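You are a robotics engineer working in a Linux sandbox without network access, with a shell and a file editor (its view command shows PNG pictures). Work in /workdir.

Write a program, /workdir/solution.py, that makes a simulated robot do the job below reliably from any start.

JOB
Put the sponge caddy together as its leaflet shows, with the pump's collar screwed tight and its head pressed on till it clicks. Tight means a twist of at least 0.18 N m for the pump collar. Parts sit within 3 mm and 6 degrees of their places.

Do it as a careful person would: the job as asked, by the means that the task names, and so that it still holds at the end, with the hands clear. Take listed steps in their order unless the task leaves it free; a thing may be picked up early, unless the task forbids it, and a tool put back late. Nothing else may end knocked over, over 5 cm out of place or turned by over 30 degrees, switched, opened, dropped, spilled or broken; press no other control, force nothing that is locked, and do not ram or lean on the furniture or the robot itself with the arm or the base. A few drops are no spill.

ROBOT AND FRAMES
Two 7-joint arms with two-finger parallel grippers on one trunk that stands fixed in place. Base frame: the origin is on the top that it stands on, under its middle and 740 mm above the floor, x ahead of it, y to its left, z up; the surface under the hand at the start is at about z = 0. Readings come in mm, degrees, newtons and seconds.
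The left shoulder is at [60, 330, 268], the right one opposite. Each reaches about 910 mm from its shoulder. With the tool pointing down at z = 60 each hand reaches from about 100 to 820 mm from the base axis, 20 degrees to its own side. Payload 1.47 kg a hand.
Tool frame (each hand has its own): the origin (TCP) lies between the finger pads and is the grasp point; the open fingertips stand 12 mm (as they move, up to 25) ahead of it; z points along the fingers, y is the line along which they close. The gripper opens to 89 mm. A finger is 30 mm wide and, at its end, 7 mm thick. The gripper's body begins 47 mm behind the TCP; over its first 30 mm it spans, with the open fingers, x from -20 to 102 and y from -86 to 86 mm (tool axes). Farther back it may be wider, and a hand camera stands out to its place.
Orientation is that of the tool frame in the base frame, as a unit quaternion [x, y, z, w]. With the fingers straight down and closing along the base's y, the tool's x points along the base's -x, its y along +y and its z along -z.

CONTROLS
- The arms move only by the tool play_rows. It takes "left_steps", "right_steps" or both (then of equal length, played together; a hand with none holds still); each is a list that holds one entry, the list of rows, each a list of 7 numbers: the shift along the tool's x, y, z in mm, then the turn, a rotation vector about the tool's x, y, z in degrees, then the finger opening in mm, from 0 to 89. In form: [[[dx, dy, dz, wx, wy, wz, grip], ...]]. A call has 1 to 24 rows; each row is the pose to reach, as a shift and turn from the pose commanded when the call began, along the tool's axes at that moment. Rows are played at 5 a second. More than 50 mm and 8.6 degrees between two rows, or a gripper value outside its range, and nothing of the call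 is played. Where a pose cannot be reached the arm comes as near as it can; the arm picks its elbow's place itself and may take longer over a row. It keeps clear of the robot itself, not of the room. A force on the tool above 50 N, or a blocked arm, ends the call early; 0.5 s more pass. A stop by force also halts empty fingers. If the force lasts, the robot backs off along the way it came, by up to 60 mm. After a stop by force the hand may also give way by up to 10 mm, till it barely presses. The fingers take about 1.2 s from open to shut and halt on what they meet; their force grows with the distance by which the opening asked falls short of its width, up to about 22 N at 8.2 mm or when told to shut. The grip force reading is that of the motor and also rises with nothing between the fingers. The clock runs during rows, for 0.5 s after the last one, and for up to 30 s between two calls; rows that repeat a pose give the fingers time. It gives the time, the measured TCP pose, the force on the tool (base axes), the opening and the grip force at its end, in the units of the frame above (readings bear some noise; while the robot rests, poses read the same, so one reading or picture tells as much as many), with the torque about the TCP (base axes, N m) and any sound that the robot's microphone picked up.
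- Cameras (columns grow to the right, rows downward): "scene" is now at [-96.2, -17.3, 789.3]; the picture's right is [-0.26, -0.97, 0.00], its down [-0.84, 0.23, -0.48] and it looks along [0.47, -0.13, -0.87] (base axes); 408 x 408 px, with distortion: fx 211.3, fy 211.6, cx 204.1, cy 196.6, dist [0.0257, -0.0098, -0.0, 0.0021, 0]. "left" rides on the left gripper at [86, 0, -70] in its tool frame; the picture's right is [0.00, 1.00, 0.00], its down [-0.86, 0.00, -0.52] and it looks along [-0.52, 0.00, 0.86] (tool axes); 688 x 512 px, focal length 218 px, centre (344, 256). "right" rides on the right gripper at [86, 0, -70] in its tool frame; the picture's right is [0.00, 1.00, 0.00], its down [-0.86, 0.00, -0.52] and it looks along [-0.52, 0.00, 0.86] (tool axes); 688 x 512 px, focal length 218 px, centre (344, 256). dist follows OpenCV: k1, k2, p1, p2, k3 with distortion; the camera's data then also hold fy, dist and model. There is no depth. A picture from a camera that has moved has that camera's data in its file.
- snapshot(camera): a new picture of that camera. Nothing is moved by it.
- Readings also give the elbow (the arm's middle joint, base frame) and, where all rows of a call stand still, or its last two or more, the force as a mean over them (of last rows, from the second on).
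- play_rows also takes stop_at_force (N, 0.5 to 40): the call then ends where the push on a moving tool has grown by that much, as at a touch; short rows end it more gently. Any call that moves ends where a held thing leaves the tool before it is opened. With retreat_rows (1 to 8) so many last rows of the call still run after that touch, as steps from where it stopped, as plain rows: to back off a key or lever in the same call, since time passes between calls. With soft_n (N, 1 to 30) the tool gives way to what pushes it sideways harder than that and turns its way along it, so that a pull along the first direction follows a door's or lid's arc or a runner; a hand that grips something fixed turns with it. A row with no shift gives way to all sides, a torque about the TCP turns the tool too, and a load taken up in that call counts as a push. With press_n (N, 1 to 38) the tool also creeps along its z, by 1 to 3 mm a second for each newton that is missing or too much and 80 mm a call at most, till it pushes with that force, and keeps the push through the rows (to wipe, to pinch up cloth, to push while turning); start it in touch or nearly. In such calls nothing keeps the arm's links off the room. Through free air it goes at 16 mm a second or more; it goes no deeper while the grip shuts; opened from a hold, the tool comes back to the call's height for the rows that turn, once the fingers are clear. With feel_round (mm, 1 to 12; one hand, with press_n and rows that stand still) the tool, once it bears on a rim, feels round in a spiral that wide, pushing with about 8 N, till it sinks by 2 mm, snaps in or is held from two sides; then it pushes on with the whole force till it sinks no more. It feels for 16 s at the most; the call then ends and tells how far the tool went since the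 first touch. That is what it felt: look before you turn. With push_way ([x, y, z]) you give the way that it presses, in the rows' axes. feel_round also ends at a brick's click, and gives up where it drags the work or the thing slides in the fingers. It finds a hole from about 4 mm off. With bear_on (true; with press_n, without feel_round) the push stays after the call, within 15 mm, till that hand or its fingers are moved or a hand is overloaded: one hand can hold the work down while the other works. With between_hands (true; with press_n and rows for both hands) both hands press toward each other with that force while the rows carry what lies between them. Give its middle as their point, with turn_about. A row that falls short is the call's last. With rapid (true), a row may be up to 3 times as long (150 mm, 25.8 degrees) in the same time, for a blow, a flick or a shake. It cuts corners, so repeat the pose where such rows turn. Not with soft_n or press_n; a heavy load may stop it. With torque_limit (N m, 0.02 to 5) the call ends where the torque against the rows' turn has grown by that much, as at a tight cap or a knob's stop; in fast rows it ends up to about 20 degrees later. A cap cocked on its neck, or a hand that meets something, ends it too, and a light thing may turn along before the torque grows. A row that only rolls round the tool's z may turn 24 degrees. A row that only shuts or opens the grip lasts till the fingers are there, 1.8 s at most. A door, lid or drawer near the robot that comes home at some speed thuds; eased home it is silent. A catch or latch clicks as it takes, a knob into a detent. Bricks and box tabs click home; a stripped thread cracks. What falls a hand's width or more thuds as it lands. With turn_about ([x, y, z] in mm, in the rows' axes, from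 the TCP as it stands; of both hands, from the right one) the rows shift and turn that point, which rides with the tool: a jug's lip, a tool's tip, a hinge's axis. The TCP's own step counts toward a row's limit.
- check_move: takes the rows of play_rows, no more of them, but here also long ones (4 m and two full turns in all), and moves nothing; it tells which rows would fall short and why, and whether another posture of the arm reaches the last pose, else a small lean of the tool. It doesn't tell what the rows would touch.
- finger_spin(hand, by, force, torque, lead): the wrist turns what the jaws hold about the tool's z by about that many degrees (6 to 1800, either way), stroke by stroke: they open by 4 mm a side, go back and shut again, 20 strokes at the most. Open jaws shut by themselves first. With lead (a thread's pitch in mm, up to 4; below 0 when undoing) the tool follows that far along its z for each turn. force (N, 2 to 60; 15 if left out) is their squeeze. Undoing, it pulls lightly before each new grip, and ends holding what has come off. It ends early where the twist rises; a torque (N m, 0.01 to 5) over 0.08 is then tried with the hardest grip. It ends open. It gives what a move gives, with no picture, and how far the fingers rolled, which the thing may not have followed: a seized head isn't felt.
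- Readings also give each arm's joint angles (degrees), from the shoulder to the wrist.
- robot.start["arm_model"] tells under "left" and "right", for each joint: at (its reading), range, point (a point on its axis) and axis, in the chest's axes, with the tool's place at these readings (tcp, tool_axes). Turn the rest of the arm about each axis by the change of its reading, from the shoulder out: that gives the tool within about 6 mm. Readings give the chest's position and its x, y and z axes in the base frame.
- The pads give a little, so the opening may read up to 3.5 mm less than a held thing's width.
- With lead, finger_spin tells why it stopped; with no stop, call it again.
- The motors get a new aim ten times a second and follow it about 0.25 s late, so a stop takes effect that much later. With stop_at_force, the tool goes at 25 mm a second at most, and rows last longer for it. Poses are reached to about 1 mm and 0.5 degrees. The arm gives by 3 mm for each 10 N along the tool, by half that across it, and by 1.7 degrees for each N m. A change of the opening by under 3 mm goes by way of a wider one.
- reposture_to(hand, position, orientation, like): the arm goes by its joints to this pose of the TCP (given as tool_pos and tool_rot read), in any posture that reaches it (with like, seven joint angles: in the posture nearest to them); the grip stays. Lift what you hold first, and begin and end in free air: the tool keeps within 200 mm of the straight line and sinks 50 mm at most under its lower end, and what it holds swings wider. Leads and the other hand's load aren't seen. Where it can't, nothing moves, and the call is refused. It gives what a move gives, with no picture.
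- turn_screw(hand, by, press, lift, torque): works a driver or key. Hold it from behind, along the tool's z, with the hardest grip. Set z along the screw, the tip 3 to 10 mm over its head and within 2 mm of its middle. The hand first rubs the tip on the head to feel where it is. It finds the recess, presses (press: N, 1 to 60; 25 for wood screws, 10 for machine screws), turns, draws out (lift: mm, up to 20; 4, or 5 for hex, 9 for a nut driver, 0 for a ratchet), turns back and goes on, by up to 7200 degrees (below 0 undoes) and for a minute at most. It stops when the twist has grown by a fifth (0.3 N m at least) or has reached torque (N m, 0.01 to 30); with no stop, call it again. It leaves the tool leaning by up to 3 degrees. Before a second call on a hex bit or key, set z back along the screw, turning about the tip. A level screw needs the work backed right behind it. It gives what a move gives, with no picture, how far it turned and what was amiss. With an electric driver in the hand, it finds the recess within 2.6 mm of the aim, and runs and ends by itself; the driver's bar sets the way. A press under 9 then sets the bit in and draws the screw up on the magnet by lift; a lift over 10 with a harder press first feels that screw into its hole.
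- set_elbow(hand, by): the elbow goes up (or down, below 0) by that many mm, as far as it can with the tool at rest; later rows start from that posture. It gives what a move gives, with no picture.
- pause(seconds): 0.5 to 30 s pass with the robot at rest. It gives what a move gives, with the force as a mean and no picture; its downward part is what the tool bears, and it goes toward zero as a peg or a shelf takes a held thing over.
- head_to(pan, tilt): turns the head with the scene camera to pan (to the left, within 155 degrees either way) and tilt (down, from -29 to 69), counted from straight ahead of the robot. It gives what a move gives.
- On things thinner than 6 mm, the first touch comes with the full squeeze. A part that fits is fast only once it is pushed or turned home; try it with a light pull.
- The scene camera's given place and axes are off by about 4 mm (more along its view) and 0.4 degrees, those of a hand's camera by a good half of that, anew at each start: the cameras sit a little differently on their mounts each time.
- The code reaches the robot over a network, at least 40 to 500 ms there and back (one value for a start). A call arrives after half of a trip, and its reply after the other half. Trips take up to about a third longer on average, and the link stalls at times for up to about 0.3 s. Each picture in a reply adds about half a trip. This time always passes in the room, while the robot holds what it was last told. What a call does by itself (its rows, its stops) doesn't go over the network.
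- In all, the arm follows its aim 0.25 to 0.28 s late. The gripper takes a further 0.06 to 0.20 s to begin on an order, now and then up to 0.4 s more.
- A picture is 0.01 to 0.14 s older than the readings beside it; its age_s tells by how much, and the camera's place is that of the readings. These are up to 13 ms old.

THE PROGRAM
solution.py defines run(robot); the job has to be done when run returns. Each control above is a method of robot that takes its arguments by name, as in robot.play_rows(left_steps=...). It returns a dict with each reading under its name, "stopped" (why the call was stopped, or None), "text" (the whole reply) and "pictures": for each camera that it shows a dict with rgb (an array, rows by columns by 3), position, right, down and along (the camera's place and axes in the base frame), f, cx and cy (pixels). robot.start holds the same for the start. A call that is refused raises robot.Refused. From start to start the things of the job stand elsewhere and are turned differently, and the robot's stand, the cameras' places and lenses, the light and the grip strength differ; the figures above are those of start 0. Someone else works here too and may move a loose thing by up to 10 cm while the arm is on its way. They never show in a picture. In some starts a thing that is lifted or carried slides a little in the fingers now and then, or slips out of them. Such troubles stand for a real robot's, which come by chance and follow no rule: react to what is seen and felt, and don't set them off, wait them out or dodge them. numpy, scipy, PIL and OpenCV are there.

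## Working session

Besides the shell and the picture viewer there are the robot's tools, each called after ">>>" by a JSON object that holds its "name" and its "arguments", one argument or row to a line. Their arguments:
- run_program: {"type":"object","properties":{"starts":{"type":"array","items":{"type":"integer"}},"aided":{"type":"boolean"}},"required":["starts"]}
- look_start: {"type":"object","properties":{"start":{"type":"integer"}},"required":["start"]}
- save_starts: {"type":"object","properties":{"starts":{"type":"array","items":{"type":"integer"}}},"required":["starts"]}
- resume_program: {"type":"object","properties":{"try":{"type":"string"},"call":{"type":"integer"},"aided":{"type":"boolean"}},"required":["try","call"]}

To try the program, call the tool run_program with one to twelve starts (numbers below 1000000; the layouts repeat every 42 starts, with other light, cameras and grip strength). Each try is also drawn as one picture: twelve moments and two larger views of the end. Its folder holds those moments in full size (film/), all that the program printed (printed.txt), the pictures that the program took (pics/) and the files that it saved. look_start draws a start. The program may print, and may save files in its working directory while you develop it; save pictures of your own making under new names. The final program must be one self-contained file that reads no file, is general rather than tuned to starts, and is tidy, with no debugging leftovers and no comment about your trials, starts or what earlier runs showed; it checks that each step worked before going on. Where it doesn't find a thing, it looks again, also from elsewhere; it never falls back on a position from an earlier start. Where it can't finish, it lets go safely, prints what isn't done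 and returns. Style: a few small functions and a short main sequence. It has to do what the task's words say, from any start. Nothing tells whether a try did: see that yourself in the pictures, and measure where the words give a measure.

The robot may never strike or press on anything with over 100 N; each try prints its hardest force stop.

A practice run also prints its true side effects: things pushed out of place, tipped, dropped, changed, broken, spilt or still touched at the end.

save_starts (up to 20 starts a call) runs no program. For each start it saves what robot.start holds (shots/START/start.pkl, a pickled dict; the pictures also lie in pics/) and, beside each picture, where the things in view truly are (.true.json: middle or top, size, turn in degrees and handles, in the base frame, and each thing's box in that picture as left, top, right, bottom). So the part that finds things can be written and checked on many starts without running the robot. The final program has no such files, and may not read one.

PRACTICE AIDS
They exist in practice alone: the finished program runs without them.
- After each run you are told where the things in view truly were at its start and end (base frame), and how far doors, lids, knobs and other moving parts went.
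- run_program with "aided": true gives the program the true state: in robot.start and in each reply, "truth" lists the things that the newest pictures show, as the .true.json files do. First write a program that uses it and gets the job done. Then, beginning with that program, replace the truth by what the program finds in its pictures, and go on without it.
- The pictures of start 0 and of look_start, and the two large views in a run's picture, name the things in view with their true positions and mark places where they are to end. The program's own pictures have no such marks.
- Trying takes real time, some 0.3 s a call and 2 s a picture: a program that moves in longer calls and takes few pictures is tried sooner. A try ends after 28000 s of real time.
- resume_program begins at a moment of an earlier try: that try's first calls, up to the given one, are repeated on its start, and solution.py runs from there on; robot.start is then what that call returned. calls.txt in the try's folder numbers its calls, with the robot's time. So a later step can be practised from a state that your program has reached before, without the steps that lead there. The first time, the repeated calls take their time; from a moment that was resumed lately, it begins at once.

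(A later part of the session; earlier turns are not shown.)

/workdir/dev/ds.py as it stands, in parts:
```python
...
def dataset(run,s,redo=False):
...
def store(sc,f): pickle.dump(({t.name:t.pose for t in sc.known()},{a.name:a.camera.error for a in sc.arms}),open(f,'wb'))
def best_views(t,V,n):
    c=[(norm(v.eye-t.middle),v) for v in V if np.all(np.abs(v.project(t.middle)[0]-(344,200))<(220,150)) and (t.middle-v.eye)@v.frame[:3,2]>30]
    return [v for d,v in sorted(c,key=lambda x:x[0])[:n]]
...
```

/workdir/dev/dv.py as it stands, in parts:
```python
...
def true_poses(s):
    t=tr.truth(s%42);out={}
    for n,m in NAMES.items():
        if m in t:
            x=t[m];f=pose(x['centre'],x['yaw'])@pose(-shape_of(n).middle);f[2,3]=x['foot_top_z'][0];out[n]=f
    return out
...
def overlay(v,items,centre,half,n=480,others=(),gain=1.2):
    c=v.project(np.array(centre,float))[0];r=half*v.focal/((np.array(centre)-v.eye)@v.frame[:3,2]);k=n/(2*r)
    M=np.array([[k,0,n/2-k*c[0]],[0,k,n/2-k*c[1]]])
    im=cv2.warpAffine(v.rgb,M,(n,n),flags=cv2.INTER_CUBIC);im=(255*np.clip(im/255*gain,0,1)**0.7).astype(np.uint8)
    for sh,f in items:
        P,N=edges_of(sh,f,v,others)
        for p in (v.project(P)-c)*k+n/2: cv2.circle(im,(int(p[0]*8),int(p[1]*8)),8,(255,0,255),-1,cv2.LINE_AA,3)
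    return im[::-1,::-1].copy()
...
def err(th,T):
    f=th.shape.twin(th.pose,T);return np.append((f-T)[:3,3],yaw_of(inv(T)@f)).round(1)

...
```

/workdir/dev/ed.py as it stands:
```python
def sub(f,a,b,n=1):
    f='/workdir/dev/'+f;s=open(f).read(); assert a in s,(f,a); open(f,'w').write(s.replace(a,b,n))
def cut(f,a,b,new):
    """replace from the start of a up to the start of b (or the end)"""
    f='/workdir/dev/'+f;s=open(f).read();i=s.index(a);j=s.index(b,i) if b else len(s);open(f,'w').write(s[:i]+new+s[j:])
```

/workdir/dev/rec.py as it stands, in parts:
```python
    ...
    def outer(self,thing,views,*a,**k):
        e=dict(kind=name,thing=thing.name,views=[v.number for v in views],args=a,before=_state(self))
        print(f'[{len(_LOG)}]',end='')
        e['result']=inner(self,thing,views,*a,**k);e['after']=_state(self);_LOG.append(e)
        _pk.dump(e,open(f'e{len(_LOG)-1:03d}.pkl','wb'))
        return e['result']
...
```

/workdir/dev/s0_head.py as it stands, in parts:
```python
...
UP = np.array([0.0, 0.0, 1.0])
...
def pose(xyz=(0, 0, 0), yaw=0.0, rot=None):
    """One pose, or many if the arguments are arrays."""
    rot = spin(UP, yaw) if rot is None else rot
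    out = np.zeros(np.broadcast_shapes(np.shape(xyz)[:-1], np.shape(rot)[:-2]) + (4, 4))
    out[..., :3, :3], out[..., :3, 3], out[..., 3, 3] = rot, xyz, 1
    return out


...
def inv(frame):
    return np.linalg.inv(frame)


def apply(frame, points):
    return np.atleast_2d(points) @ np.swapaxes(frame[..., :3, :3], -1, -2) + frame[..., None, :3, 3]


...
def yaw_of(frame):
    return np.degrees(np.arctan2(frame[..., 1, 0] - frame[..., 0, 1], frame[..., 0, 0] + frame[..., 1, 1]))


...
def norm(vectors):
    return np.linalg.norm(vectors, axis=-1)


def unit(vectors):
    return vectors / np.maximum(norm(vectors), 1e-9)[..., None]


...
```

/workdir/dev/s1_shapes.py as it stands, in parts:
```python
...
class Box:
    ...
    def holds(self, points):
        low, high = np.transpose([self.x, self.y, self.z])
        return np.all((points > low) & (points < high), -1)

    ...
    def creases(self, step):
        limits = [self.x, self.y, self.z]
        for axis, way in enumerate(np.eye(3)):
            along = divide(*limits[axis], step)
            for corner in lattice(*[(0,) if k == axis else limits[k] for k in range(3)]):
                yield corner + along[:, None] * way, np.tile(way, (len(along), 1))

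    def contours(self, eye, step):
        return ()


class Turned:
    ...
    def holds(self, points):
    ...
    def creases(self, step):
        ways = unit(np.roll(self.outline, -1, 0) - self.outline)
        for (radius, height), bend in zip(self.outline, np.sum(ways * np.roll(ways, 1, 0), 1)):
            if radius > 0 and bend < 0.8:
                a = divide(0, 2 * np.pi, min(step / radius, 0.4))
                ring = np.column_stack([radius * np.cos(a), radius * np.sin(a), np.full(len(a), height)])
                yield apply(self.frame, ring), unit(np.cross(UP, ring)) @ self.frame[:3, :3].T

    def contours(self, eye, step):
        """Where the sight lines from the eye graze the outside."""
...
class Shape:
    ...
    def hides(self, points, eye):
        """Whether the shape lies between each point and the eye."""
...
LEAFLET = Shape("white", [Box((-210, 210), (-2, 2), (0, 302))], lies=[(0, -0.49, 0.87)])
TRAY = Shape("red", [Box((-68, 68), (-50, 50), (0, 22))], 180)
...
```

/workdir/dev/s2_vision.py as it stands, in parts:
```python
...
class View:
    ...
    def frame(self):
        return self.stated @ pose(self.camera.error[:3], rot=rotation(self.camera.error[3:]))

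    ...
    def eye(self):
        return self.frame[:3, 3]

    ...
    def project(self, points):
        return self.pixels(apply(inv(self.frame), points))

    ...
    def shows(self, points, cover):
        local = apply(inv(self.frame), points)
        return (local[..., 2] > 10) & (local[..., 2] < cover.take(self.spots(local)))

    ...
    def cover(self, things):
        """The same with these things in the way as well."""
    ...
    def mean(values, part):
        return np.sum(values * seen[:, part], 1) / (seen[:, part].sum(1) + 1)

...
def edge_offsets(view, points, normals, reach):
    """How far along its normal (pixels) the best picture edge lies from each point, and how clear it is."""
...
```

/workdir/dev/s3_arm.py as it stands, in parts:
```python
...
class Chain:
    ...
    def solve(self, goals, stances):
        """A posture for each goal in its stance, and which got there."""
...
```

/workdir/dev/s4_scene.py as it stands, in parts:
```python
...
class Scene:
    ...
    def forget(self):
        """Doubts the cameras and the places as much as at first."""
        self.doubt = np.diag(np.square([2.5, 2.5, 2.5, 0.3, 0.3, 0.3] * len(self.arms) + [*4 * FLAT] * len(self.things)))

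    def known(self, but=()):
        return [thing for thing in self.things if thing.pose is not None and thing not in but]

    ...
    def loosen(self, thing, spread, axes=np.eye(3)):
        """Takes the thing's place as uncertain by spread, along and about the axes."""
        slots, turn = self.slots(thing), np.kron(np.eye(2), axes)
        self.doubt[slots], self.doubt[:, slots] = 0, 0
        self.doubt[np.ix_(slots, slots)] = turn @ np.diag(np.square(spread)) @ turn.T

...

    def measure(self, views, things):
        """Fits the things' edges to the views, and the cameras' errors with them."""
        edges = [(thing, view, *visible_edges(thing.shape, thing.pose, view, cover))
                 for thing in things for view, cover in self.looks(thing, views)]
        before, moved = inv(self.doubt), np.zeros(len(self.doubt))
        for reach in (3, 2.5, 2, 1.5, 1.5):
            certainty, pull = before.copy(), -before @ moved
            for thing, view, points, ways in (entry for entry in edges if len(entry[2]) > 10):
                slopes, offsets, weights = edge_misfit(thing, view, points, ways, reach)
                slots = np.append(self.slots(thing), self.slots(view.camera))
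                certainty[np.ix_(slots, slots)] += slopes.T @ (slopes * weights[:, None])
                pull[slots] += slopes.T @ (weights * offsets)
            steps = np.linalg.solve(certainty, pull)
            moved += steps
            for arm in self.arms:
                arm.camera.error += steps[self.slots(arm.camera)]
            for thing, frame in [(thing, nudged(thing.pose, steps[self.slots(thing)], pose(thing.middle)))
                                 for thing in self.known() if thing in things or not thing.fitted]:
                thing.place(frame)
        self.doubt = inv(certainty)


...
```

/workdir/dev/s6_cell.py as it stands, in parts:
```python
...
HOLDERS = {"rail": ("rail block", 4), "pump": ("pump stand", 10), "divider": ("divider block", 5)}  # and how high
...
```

```bash
cd /workdir/dev; cat > t18.py <<'E'
"""per-edge offsets of a shape, over both datasets"""
from ds import *
def pieces(sh,eye):
    for i,so in enumerate(sh.solids):
        for P,W in so.creases(sh.step/2):
            if isinstance(so,Box):
                ax=int(np.argmax(W[0]));o=[k for k in range(3) if k!=ax]
                U=np.tile(np.eye(3)[o],(len(P),1,1));key=(i,'xyz'[ax],*[f"{'xyz'[k]}={P[0,k]:.1f}" for k in o])
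            else:
                L=apply(inv(so.frame),P);R=so.frame[:3,:3];U=np.stack([unit(L*(1,1,0))@R.T,np.tile(R[:,2],(len(P),1))],1);key=(i,'ring',f'r={np.hypot(*L[0,:2]):.1f}',f'z={L[0,2]:.1f}')
            first=np.where(np.abs(W[:,2:])>.9,(1.,0,0),unit(np.cross(W,UP)));second=np.cross(W,first)
            filled=sum(sh.holds(P+.3*(np.cos(a)*first+np.sin(a)*second))*1 for a in np.radians(np.arange(15,360,30)))
            k=(filled>0)&(filled<12)&(filled!=6)
            if k.any(): yield key+('concave' if np.median(filled[k])>6 else '',),P[k],W[k],U[k]
        for P,W in so.contours(eye,sh.step/2):
            L=apply(inv(so.frame),P);R=so.frame[:3,:3];out=unit(L*(1,1,0))@R.T;t=(np.arange(len(P))+.5)/len(P)
            j=np.searchsorted(np.maximum.accumulate(so.outline[:,1]),L[0,2])
            yield (i,'cont',str(so.outline[j-1].tolist()),str(so.outline[min(j,len(so.outline)-1)].tolist()),''),P,W,np.stack([out*(1-t)[:,None],out*t[:,None]],1)
D=[dataset(24,s) for s in (9,21)]
for n in sys.argv[1:]:
    acc={}
    for sc,th,V,f in D:
        t=th[n];vs=best_views(t,V,14)
        for _ in range(2):
            sc.doubt=np.eye(len(sc.doubt))*1e-6;sc.loosen(t,np.array([3,3,.01,.01,.01,3]) if n not in HOLDERS else np.array([3,3,.01,1,1,3]));sc.measure(vs,[t])
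        store(sc,f)
        for v in vs:
            cov=v.cover(sc.known([t]));eye=apply(inv(t.pose),v.eye)[0]
            for key,P,W,U in pieces(t.shape,eye):
                k=~t.shape.hides(P,eye)&v.shows(apply(t.pose,P),cov)
                if k.sum()<1: continue
                P,W,U=P[k],W[k],U[k];p=v.project(apply(t.pose,P));N=unit((v.project(apply(t.pose,P+W))-p)[:,::-1]*(1,-1))
                o,c=edge_offsets(v,apply(t.pose,P),N,2.5)
                J=np.stack([np.sum((v.project(apply(t.pose,P+U[:,j]))-p)*N,1) for j in(0,1)],1)
                acc.setdefault(key,[]).append(np.column_stack([J,o,c]))
            v.kept={}
    print('==',n)
    for key,rows in acc.items():
        r=np.vstack(rows);J,o,c=r[:,:2],r[:,2],r[:,3];x=np.zeros(2)
        if len(r)<25: continue
        for s in (1.5,1,.7,.5,.4,.4):
            w=(c/(1+((o-J@x)/s)**2))**2;x=np.linalg.solve(J.T@(J*w[:,None])+.5*np.eye(2),J.T@(w*o))
        print(*key,len(r),x.round(1),f'q={np.mean(c*(np.abs(o-J@x)<.5)):.2f}')
E
python3 t18.py pan grid divider
```

```text
== pan
0 x y=-28.7 z=2.5 concave 453 [0.2 0. ] q=0.50
1 x y=53.8 z=2.5 concave 744 [-0.6  0.7] q=0.37
1 x y=53.8 z=13.5  1008 [-0.9 -0.5] q=0.59
1 x y=56.5 z=13.5  999 [ 0.3 -2.3] q=0.46
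1 z x=-35.5 y=53.8 concave 115 [ 0.3 -0.9] q=0.38
1 z x=35.5 y=53.8 concave 62 [ 0.3 -0.1] q=0.25
2 x y=56.5 z=13.5  28 [-0.5 -0.5] q=0.07
2 y x=-38.3 z=13.5  1117 [ 0.6 -0.9] q=0.55
2 y x=-35.5 z=2.5 concave 922 [0.7 1.1] q=0.54
2 y x=-35.5 z=13.5  1089 [ 0.5 -0.3] q=0.50
2 z x=-38.3 y=56.5  73 [ 0.6 -0.1] q=0.35
2 z x=-35.5 y=-28.7 concave 69 [0.3 0.5] q=0.55
3 x y=56.5 z=13.5  26 [ 0.5 -0.2] q=0.19
3 y x=35.5 z=2.5 concave 397 [-0.1  1.1] q=0.43
3 y x=35.5 z=13.5  1110 [-0.2 -0.1] q=0.46
3 y x=38.3 z=13.5  1147 [ 0.  -0.4] q=0.48
3 z x=35.5 y=-28.7 concave 30 [-0.2  0.5] q=0.52
3 z x=38.3 y=-28.7 concave 49 [-0.2  0.6] q=0.79
3 z x=38.3 y=56.5  109 [ 0.  -0.4] q=0.22
4 x y=-32.6 z=21.0  1127 [0. 0.] q=0.47
4 x y=-28.7 z=0.0  38 [-0.5  0.6] q=0.38
4 x y=-28.7 z=21.0  1128 [ 0.1 -0.1] q=0.44
4 y x=-44.0 z=21.0  51 [ 0.4 -0.4] q=0.53
4 y x=44.0 z=21.0  50 [-0.1 -0.1] q=0.48
4 z x=-44.0 y=-28.7  144 [ 0.3 -0.2] q=0.54
4 z x=44.0 y=-28.7  214 [ 0.1 -0. ] q=0.39
5 x y=-56.5 z=19.5  168 [ 0.4 -0.9] q=0.42
5 y x=-7.0 z=0.0  88 [0.1 1. ] q=0.38
5 y x=-7.0 z=19.5  315 [ 0.5 -0.7] q=0.46
5 y x=7.0 z=19.5  308 [ 0.1 -0.6] q=0.44
5 z x=-7.0 y=-56.5  128 [0.4 0.4] q=0.36
4 x y=-32.6 z=0.0  332 [-0.3  1.5] q=0.59
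4 z x=-44.0 y=-32.6  126 [0.2 0.1] q=0.46
4 z x=44.0 y=-32.6  207 [-0.9 -0.1] q=0.50
5 x y=-56.5 z=0.0  52 [0.1 0.5] q=0.30
5 x y=-32.6 z=19.5 concave 66 [ 0.8 -0.9] q=0.48
5 z x=-7.0 y=-32.6 concave 41 [ 0.2 -0. ] q=0.53
5 z x=7.0 y=-56.5  191 [-0.4  0.5] q=0.35
5 z x=7.0 y=-32.6 concave 61 [ 1.1 -0.6] q=0.21
0 y x=38.3 z=0.0  766 [0.3 1.1] q=0.46
4 y x=44.0 z=0.0  26 [0.4 1.2] q=0.51
5 y x=7.0 z=0.0  146 [0.2 1.3] q=0.46
0 y x=-38.3 z=0.0  204 [-0.2  1.2] q=0.48
0 x y=56.5 z=0.0  205 [-0.   2.6] q=0.81
== grid
0 x y=-35.0 z=0.0  587 [0.2 0. ] q=0.38
0 x y=-35.0 z=3.0  1493 [0.1 0.2] q=0.55
0 x y=35.0 z=3.0  1436 [-0.1  0.4] q=0.67
0 y x=-42.0 z=3.0  1245 [-0.   0.3] q=0.76
0 y x=42.0 z=0.0  450 [0.1 3.2] q=0.67
0 y x=42.0 z=3.0  1326 [0.1 0.4] q=0.68
0 z x=42.0 y=-35.0  34 [0.1 0.3] q=0.42
0 z x=42.0 y=35.0  30 [ 0.  -0.2] q=0.26
1 x y=-11.0 z=3.0 concave 70 [0.1 0.2] q=0.34
1 x y=-11.0 z=32.5  196 [ 0.3 -0.9] q=0.46
1 x y=11.0 z=32.5  196 [-0.2 -0.7] q=0.33
1 y x=-5.0 z=32.5  447 [ 0.2 -0.8] q=0.28
1 y x=5.0 z=3.0 concave 196 [0.2 0.7] q=0.54
1 y x=5.0 z=32.5  448 [-0.  -0.3] q=0.45
1 z x=-5.0 y=-11.0  344 [-0.3 -0.1] q=0.42
1 z x=-5.0 y=11.0  463 [-0.5 -0.1] q=0.54
1 z x=5.0 y=-11.0  425 [ 0.4 -0.4] q=0.47
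1 z x=5.0 y=11.0  438 [0.6 0.3] q=0.53
0 y x=-42.0 z=0.0  353 [ 0.1 -0.3] q=0.64
0 z x=-42.0 y=35.0  37 [0.3 0. ] q=0.46
1 x y=11.0 z=3.0 concave 98 [0.4 1.3] q=0.44
1 y x=-5.0 z=3.0 concave 208 [-0.4  0.8] q=0.54
0 x y=35.0 z=0.0  690 [0.4 0.5] q=0.37
== divider
0 x y=-40.0 z=50.0  78 [-0.1 -0.3] q=0.11
0 x y=40.0 z=50.0  78 [-0.2 -0.3] q=0.12
0 y x=-2.0 z=0.0  184 [0.9 0.1] q=0.24
0 y x=-2.0 z=50.0  1547 [ 0.  -0.1] q=0.39
0 y x=2.0 z=50.0  1598 [-0.   0.1] q=0.57
0 z x=-2.0 y=-40.0  751 [0.1 0.2] q=0.50
0 z x=-2.0 y=40.0  610 [-0.  -0.3] q=0.49
0 x y=-40.0 z=0.0  36 [-0.1 -0.1] q=0.24
0 y x=2.0 z=0.0  134 [-0.1  1.4] q=0.37
0 z x=2.0 y=-40.0  664 [-0.1  0.1] q=0.52
0 z x=2.0 y=40.0  539 [-0.1 -0.1] q=0.59
```

```bash
cd /workdir/dev; cat > t16.py <<'E'
from ds import *
sc,th,V,f=dataset(24,int(sys.argv[1]));ims=[];K=int(os.environ.get('K',4));N=int(os.environ.get('N',480));C=int(os.environ.get('C',4))
for a in sys.argv[2:]:
    n,*o=a.split(':');t=th[n];c=t.middle if len(o)<2 else apply(t.pose,eval(o[1]))[0]
    for v in best_views(t,V,K):
        ims.append(overlay(v,[] if os.environ.get('RAW') else [(t.shape,t.pose)],c,float(o[0]) if o else norm(t.shape.size)*0.55,N,[(x.shape,x.pose) for x in sc.known([t])],float(os.environ.get('G',1.6))))
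cv2.imwrite('a.png',np.vstack([np.hstack(ims[i:i+C]) for i in range(0,len(ims),C)])[...,::-1])
E
K=6 N=640 C=3 python3 t16.py 21 pan:70
```

```text
(no output)
```

View /workdir/dev/a.png

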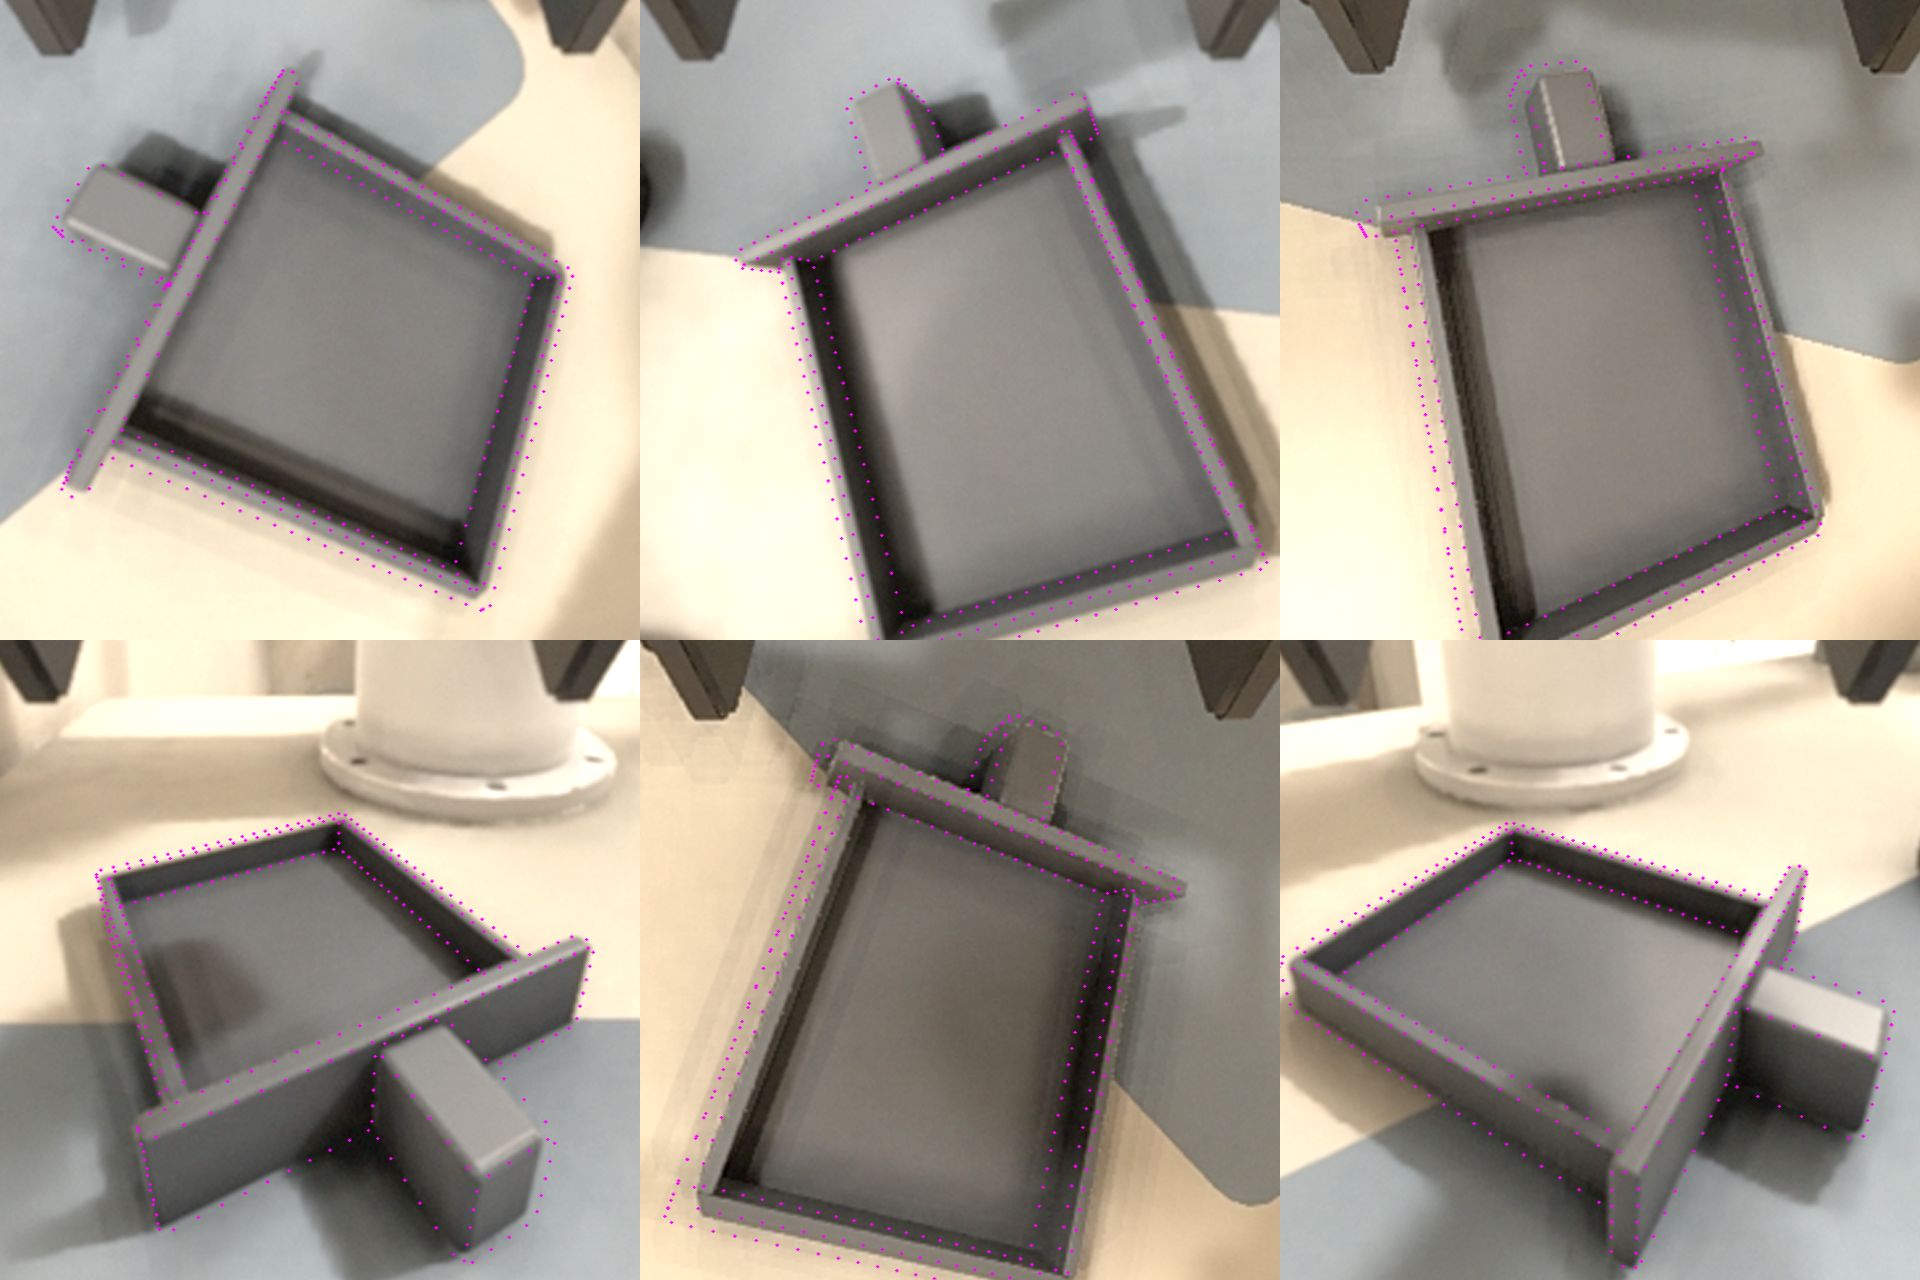

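```bash
cd /workdir/dev; cat > t19.py <<'E'
from ds import *
s=int(sys.argv[1]);sc,th,V,f=dataset(24,s)
print([(v.number,v.hand) for v in best_views(th['pan'],V,6)])
L=[t for t in sc.known() if t.shape not in (LEAFLET,TRAY)];T=true_poses(s)
for it in range(4):
    print([(a.name,a.camera.error.round(2).tolist()) for a in sc.arms]);print({t.name:err(t,T[t.name]).tolist() for t in L if t.name in T})
    sc.forget();sc.measure(V[it%2::2],L)
    for v in V: v.kept={}
store(sc,f)
E
python3 t19.py 21 & python3 t19.py 9 > /tmp/o9; wait; cat /tmp/o9
```

```text
[(77, 'right'), (83, 'right'), (31, 'left'), (55, 'right'), (32, 'left'), (56, 'right')]
[('left', [0.41, 0.01, -0.24, -0.11, 0.06, -0.09]), ('right', [-0.54, 0.15, 0.01, -0.04, -0.15, 0.2])]
{'flask': [0.2, -0.4, -0.1, 0.0], 'pot': [0.2, 0.0, -0.0, 0.0], 'rail block': [0.3, 0.4, 0.1, 0.3], 'rail': [0.5, 0.4, 0.1, 0.3], 'pump stand': [0.2, -0.3, -0.1, 0.0], 'pump': [-0.3, -0.2, 0.1, -0.0], 'base': [-0.4, -0.1, 0.1, 0.2], 'divider': [0.3, 0.4, -0.0, -0.2], 'divider block': [0.3, 0.1, -0.0, -0.4], 'brush': [-0.1, -0.1, 0.0, -0.0], 'pan': [0.1, 0.2, -0.3, 0.1], 'grid': [-0.2, 0.0, 0.3, -0.2], 'collar': [0.2, 0.3, -0.1, -0.0], 'head': [0.2, 0.1, -0.2, 0.5]}
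[('left', [0.65, -0.04, -0.45, -0.2, 0.07, -0.13]), ('right', [-0.51, 0.09, 0.1, -0.05, -0.17, 0.21])]
{'flask': [0.3, -0.4, -0.1, -0.0], 'pot': [0.3, -0.0, -0.0, 0.0], 'rail block': [0.3, 0.3, 0.1, 0.3], 'rail': [0.7, 0.3, 0.0, 0.4], 'pump stand': [0.2, -0.3, -0.1, 0.0], 'pump': [-0.3, -0.4, 0.2, -0.0], 'base': [-0.5, -0.1, 0.1, 0.3], 'divider': [0.6, 0.3, -0.1, -0.2], 'divider block': [0.2, 0.1, -0.1, -0.4], 'brush': [-0.0, -0.2, 0.0, -0.0], 'pan': [0.2, 0.2, -0.4, 0.1], 'grid': [-0.2, -0.0, 0.4, -0.1], 'collar': [0.3, 0.3, -0.1, 0.0], 'head': [0.2, 0.1, -0.4, 0.6]}
[('left', [1.12, -0.2, -0.75, -0.31, 0.04, -0.13]), ('right', [-0.46, 0.12, 0.12, -0.05, -0.19, 0.22])]
{'flask': [0.1, -0.3, -0.0, 0.0], 'pot': [0.4, 0.1, -0.0, 0.0], 'rail block': [0.4, 0.5, 0.0, 0.2], 'rail': [0.6, 0.4, 0.0, 0.3], 'pump stand': [-0.0, -0.5, -0.1, 0.0], 'pump': [-0.1, -0.5, 0.2, 0.0], 'base': [-0.5, -0.1, 0.2, 0.3], 'divider': [0.4, 0.3, -0.1, -0.1], 'divider block': [0.1, 0.1, -0.0, -0.4], 'brush': [0.0, -0.1, -0.0, -0.0], 'pan': [0.1, 0.2, -0.5, 0.0], 'grid': [-0.2, -0.1, 0.5, -0.2], 'collar': [0.4, 0.4, -0.1, 0.0], 'head': [0.2, 0.2, -0.5, 0.5]}
[('left', [1.26, -0.37, -0.89, -0.42, 0.08, -0.11]), ('right', [-0.46, 0.04, 0.13, -0.06, -0.18, 0.21])]
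{'flask': [0.1, -0.4, -0.1, 0.0], 'pot': [0.4, 0.0, -0.0, 0.0], 'rail block': [0.3, 0.3, 0.0, 0.3], 'rail': [1.0, 0.2, 0.0, 0.3], 'pump stand': [-0.0, -0.4, -0.0, 0.0], 'pump': [-0.2, -0.5, 0.2, -0.0], 'base': [-0.5, -0.1, 0.2, 0.4], 'divider': [0.6, 0.3, -0.1, -0.1], 'divider block': [0.1, 0.1, -0.0, -0.5], 'brush': [0.0, -0.1, -0.0, -0.0], 'pan': [0.1, 0.2, -0.6, 0.0], 'grid': [-0.2, -0.1, 0.7, -0.1], 'collar': [0.4, 0.4, -0.2, -0.0], 'head': [0.1, 0.2, -0.6, 0.7]}
[(30, 'left'), (67, 'right'), (61, 'right'), (29, 'left'), (60, 'right'), (77, 'right')]
[('left', [0.5, -0.23, -0.48, -0.04, 0.05, -0.05]), ('right', [0.83, -0.45, -1.99, 0.03, 0.05, 0.12])]
{'flask': [0.4, 0.1, -0.0, 0.0], 'pot': [0.6, -0.0, -0.1, 0.0], 'rail block': [0.6, -0.2, 0.1, 0.3], 'rail': [1.0, -0.3, 0.1, 0.3], 'pump stand': [0.4, -0.3, 0.0, 0.0], 'pump': [0.6, -0.3, 0.0, -0.0], 'base': [0.3, 0.0, -0.1, 0.0], 'divider': [0.1, 0.1, -0.1, 0.1], 'divider block': [0.1, -0.0, -0.1, 0.2], 'brush': [-0.0, 0.3, -0.1, 0.0], 'pan': [-0.1, -0.2, -0.2, 0.0], 'grid': [0.3, -0.0, 0.5, -0.3], 'collar': [-0.2, 0.2, -0.1, 0.0], 'head': [0.1, -0.1, -0.3, 0.4]}
[('left', [0.66, -0.25, -0.64, -0.04, 0.04, -0.05]), ('right', [0.84, -0.54, -1.94, 0.01, 0.05, 0.11])]
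{'flask': [0.5, 0.1, -0.0, -0.0], 'pot': [0.7, -0.1, -0.2, 0.0], 'rail block': [0.6, -0.2, 0.1, 0.4], 'rail': [1.2, -0.3, 0.1, 0.3], 'pump stand': [0.4, -0.3, 0.0, 0.0], 'pump': [0.6, -0.3, 0.0, 0.0], 'base': [0.3, 0.0, -0.1, 0.0], 'divider': [0.2, 0.1, -0.1, 0.2], 'divider block': [0.2, -0.0, -0.1, 0.2], 'brush': [-0.0, 0.3, -0.1, -0.0], 'pan': [-0.1, -0.2, -0.3, 0.0], 'grid': [0.3, -0.1, 0.7, -0.3], 'collar': [-0.3, 0.3, -0.1, 0.0], 'head': [0.0, -0.1, -0.5, 0.5]}
[('left', [0.75, -0.32, -0.77, -0.1, 0.05, -0.08]), ('right', [0.83, -0.63, -1.8, 0.0, 0.05, 0.12])]
{'flask': [0.5, 0.2, -0.0, -0.0], 'pot': [0.7, -0.1, -0.2, 0.0], 'rail block': [0.6, -0.2, -0.0, 0.3], 'rail': [1.5, -0.4, 0.1, 0.3], 'pump stand': [0.4, -0.3, 0.0, 0.0], 'pump': [0.5, -0.2, 0.1, 0.0], 'base': [0.4, 0.2, -0.2, 0.0], 'divider': [-0.0, -0.0, -0.2, 0.2], 'divider block': [0.1, 0.0, -0.1, 0.4], 'brush': [-0.3, 0.2, -0.1, -0.0], 'pan': [-0.0, -0.3, -0.3, 0.1], 'grid': [0.3, -0.0, 0.7, -0.3], 'collar': [-0.2, 0.3, -0.1, 0.0], 'head': [0.1, 0.1, -0.5, 0.4]}
[('left', [0.75, -0.26, -0.85, -0.04, 0.06, -0.06]), ('right', [0.83, -0.61, -1.88, 0.0, 0.05, 0.11])]
{'flask': [0.6, 0.1, -0.1, -0.0], 'pot': [0.7, -0.1, -0.2, -0.0], 'rail block': [0.6, -0.2, -0.0, 0.4], 'rail': [1.5, -0.4, 0.1, 0.3], 'pump stand': [0.5, -0.3, 0.0, -0.0], 'pump': [0.6, -0.3, 0.1, 0.0], 'base': [0.4, 0.1, -0.2, 0.1], 'divider': [0.2, 0.1, -0.2, 0.3], 'divider block': [0.2, -0.0, -0.2, 0.2], 'brush': [-0.2, 0.4, -0.1, -0.0], 'pan': [0.0, -0.2, -0.3, 0.0], 'grid': [0.3, -0.1, 0.8, -0.3], 'collar': [-0.2, 0.3, -0.2, 0.0], 'head': [-0.0, -0.1, -0.6, 0.6]}
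```

```bash
cd /workdir/dev; python3 - <<'E'
from ed import *
sub('s4_scene.py','def measure(self, views, things):','def measure(self, views, things, reaches=(3, 2.5, 2, 1.5, 1.5)):')
sub('s4_scene.py','for reach in (3, 2.5, 2, 1.5, 1.5):','for reach in reaches:')
E
cat > t19.py <<'E'
from ds import *
s=int(sys.argv[1]);sc,th,V,f=dataset(24,s)
L=[t for t in sc.known() if t.shape not in (LEAFLET,TRAY)];T=true_poses(s)
for it,R in enumerate(eval(sys.argv[2])):
    for t in L:
        if t.name in T: t.pose=pose((*t.pose[:2,3],T[t.name][2,3]),yaw_of(t.pose)) if t.name not in HOLDERS else t.pose
    sc.forget();sc.doubt=sc.doubt*np.outer(*[np.array([1]*12+[1,1,.01,.01,.01,1]*len(th))]*2)
    for n in HOLDERS: sc.loosen(th[n],np.array([3,3,.3,1,1,3]))
    sc.measure(V[it%2::2],L,R)
    for v in V: v.kept={}
    print([(a.name,a.camera.error.round(2).tolist()) for a in sc.arms])
print({t.name:err(t,T[t.name]).tolist() for t in L if t.name in T})
store(sc,f)
E
time python3 t19.py 21 '[(6,6,6,5,5,4,4),(4,4,3,3,3,2,2),(2,2,2,1.5,1.5),(2,1.5,1.5)]' & python3 t19.py 9 '[(6,6,6,5,5,4,4),(4,4,3,3,3,2,2),(2,2,2,1.5,1.5),(2,1.5,1.5)]' > /tmp/o9; wait; cat /tmp/o9
```

```text
[('left', [3.02, 0.62, -1.83, -0.32, -0.04, 0.04]), ('right', [-0.45, -0.0, 0.16, -0.06, -0.18, 0.21])]
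[('left', [3.34, 1.04, -1.85, -0.25, -0.07, 0.09]), ('right', [-0.42, 0.08, 0.08, -0.05, -0.2, 0.23])]
[('left', [3.42, 1.04, -1.91, -0.24, -0.08, 0.09]), ('right', [-0.49, 0.02, 0.08, -0.06, -0.18, 0.22])]
[('left', [3.4, 1.07, -1.87, -0.24, -0.08, 0.1]), ('right', [-0.48, 0.07, 0.07, -0.05, -0.18, 0.22])]
{'flask': [0.2, -0.0, 0.0, 0.0], 'pot': [0.6, 0.5, -0.0, -0.0], 'rail block': [0.3, 0.5, -0.0, 0.2], 'rail': [1.4, 0.4, 0.1, 0.3], 'pump stand': [-0.2, -0.4, 0.0, -0.0], 'pump': [-0.5, 0.1, 0.2, -0.0], 'base': [-0.8, -0.1, -0.0, 0.5], 'divider': [0.2, 0.4, -0.3, -0.6], 'divider block': [0.1, 0.1, 0.0, -0.5], 'brush': [0.5, 0.2, 0.0, -0.0], 'pan': [0.5, 0.2, -0.0, -0.1], 'grid': [0.1, -0.0, 0.0, -0.2], 'collar': [0.7, 0.8, 0.0, 0.0], 'head': [0.3, 0.3, -0.0, 1.2]}
[('left', [0.7, 0.04, -0.98, 0.01, 0.1, -0.04]), ('right', [0.86, -0.68, -1.97, -0.02, 0.04, 0.09])]
[('left', [0.78, -0.01, -1.03, -0.07, 0.1, -0.05]), ('right', [0.83, -0.59, -1.87, -0.0, 0.05, 0.12])]
[('left', [0.67, 0.1, -1.08, 0.0, 0.12, -0.02]), ('right', [0.82, -0.56, -1.96, -0.0, 0.05, 0.11])]
[('left', [0.72, 0.08, -1.08, -0.02, 0.11, -0.03]), ('right', [0.82, -0.56, -1.92, 0.0, 0.05, 0.11])]
{'flask': [0.5, 0.3, -0.0, -0.0], 'pot': [0.6, 0.1, -0.0, 0.0], 'rail block': [0.6, -0.1, -0.0, 0.3], 'rail': [1.7, -0.5, 0.2, 0.3], 'pump stand': [0.4, -0.3, 0.0, -0.0], 'pump': [0.0, -1.0, 0.2, 0.0], 'base': [0.4, 0.3, -0.0, 0.1], 'divider': [0.2, -0.3, -0.1, 0.1], 'divider block': [0.1, 0.0, 0.0, 0.4], 'brush': [-0.3, 0.3, 0.0, -0.0], 'pan': [0.1, -0.1, -0.0, -0.1], 'grid': [0.6, -0.1, 0.0, -0.1], 'collar': [-0.3, 0.4, 0.0, 0.0], 'head': [0.2, 0.0, -0.0, 0.7]}
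real	2m32.986s
user	2m30.197s
sys	0m0.825s
```

```bash
cd /workdir/dev; sed -i 's/sc.measure(vs,\[t\])/sc.measure(vs,[t],(4,3,3,2,2,1.5))/; s/N,2.5)$/N,3)/' t18.py; python3 t18.py pan grid | awk '$0~/==/ || $(NF-3)>60 || $(NF-4)>60'; K=6 N=560 C=3 python3 t16.py 21 pan:70
```

```text
== pan
0 x y=-28.7 z=2.5 concave 454 [ 0.1 -0.1] q=0.47
1 x y=53.8 z=2.5 concave 741 [-0.2  0.1] q=0.45
1 x y=53.8 z=13.5  1007 [-0.8 -0.7] q=0.48
1 x y=56.5 z=13.5  999 [ 0.3 -2.5] q=0.49
1 z x=-35.5 y=53.8 concave 109 [ 0.2 -0.9] q=0.34
1 z x=35.5 y=53.8 concave 62 [0.3 0.3] q=0.30
2 x y=56.5 z=13.5  27 [-0.4 -0.2] q=0.04
2 y x=-38.3 z=13.5  1108 [ 0.  -1.2] q=0.51
2 y x=-35.5 z=2.5 concave 913 [0.5 0.9] q=0.73
2 y x=-35.5 z=13.5  1083 [ 0.3 -0.5] q=0.69
2 z x=-38.3 y=56.5  73 [ 0.5 -0.3] q=0.34
2 z x=-35.5 y=-28.7 concave 72 [0.2 0.3] q=0.62
3 x y=56.5 z=13.5  26 [ 0.5 -0.1] q=0.18
3 y x=35.5 z=2.5 concave 397 [-0.4  0.7] q=0.44
3 y x=35.5 z=13.5  1105 [-0.5 -0.5] q=0.47
3 y x=38.3 z=13.5  1142 [-0.3 -0.8] q=0.61
3 z x=35.5 y=-28.7 concave 30 [-0.3  0.6] q=0.49
3 z x=38.3 y=-28.7 concave 55 [-0.1  0.6] q=0.69
3 z x=38.3 y=56.5  109 [-1.3 -0.6] q=0.28
4 x y=-32.6 z=21.0  1129 [-0.  -0.1] q=0.52
4 x y=-28.7 z=0.0  38 [-0.5  0.4] q=0.55
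4 x y=-28.7 z=21.0  1129 [ 0.1 -0.3] q=0.48
4 y x=-44.0 z=21.0  51 [ 0.2 -0.6] q=0.69
4 y x=44.0 z=21.0  50 [-0.2 -0.4] q=0.56
4 z x=-44.0 y=-28.7  143 [-0.2 -0.7] q=0.56
4 z x=44.0 y=-28.7  211 [-0.1 -0.1] q=0.54
5 x y=-56.5 z=19.5  168 [ 0.5 -0.8] q=0.40
5 y x=-7.0 z=0.0  88 [-0.   1.5] q=0.50
5 y x=-7.0 z=19.5  315 [ 0.4 -0.9] q=0.56
5 y x=7.0 z=19.5  309 [-0.2 -0.7] q=0.46
5 z x=-7.0 y=-56.5  128 [0.6 0.6] q=0.36
4 x y=-32.6 z=0.0  329 [-0.3  1.3] q=0.58
4 z x=-44.0 y=-32.6  126 [ 0.2 -0.1] q=0.62
4 z x=44.0 y=-32.6  204 [-0.6  0.1] q=0.52
5 x y=-56.5 z=0.0  52 [-0.1  1.8] q=0.64
5 x y=-32.6 z=19.5 concave 74 [0.2 1. ] q=0.68
5 z x=-7.0 y=-32.6 concave 41 [ 0.3 -0. ] q=0.55
5 z x=7.0 y=-56.5  191 [-0.5  0.5] q=0.44
5 z x=7.0 y=-32.6 concave 59 [-0.6 -0.6] q=0.62
0 y x=38.3 z=0.0  718 [-0.1  0.7] q=0.77
4 y x=44.0 z=0.0  26 [0.2 0.9] q=0.77
5 y x=7.0 z=0.0  144 [-0.3  0.9] q=0.69
0 y x=-38.3 z=0.0  204 [-0.1  0.7] q=0.64
0 x y=56.5 z=0.0  205 [-0.1  2.3] q=0.81
== grid
0 x y=-35.0 z=0.0  556 [0.1 0.4] q=0.61
0 x y=-35.0 z=3.0  1458 [0.1 0.7] q=0.63
0 x y=35.0 z=3.0  1475 [-0.2  0.8] q=0.77
0 y x=-42.0 z=3.0  1243 [-0.   0.7] q=0.78
0 y x=42.0 z=0.0  450 [0.2 3.7] q=0.69
0 y x=42.0 z=3.0  1310 [0.1 0.7] q=0.68
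0 z x=42.0 y=-35.0  32 [ 0. -0.] q=0.35
0 z x=42.0 y=35.0  30 [ 0.  -0.2] q=0.25
1 x y=-11.0 z=3.0 concave 70 [-0.2  0.9] q=0.59
1 x y=-11.0 z=32.5  196 [ 0.3 -0.5] q=0.50
1 x y=11.0 z=32.5  196 [-0.2 -0.7] q=0.49
1 y x=-5.0 z=32.5  447 [-0.1 -1. ] q=0.44
1 y x=5.0 z=3.0 concave 196 [0.1 0.8] q=0.50
1 y x=5.0 z=32.5  448 [ 0.  -0.2] q=0.38
1 z x=-5.0 y=-11.0  344 [-0.4 -0.2] q=0.36
1 z x=-5.0 y=11.0  462 [-0.4 -0.3] q=0.59
1 z x=5.0 y=-11.0  425 [ 0.4 -0.4] q=0.53
1 z x=5.0 y=11.0  438 [0.6 0.1] q=0.53
0 y x=-42.0 z=0.0  343 [0.2 0. ] q=0.74
0 z x=-42.0 y=35.0  36 [ 0.4 -0.1] q=0.58
1 x y=11.0 z=3.0 concave 98 [0.3 0.2] q=0.20
1 y x=-5.0 z=3.0 concave 208 [-0.4  0.8] q=0.54
0 x y=35.0 z=0.0  689 [1.6 1.7] q=0.54
```

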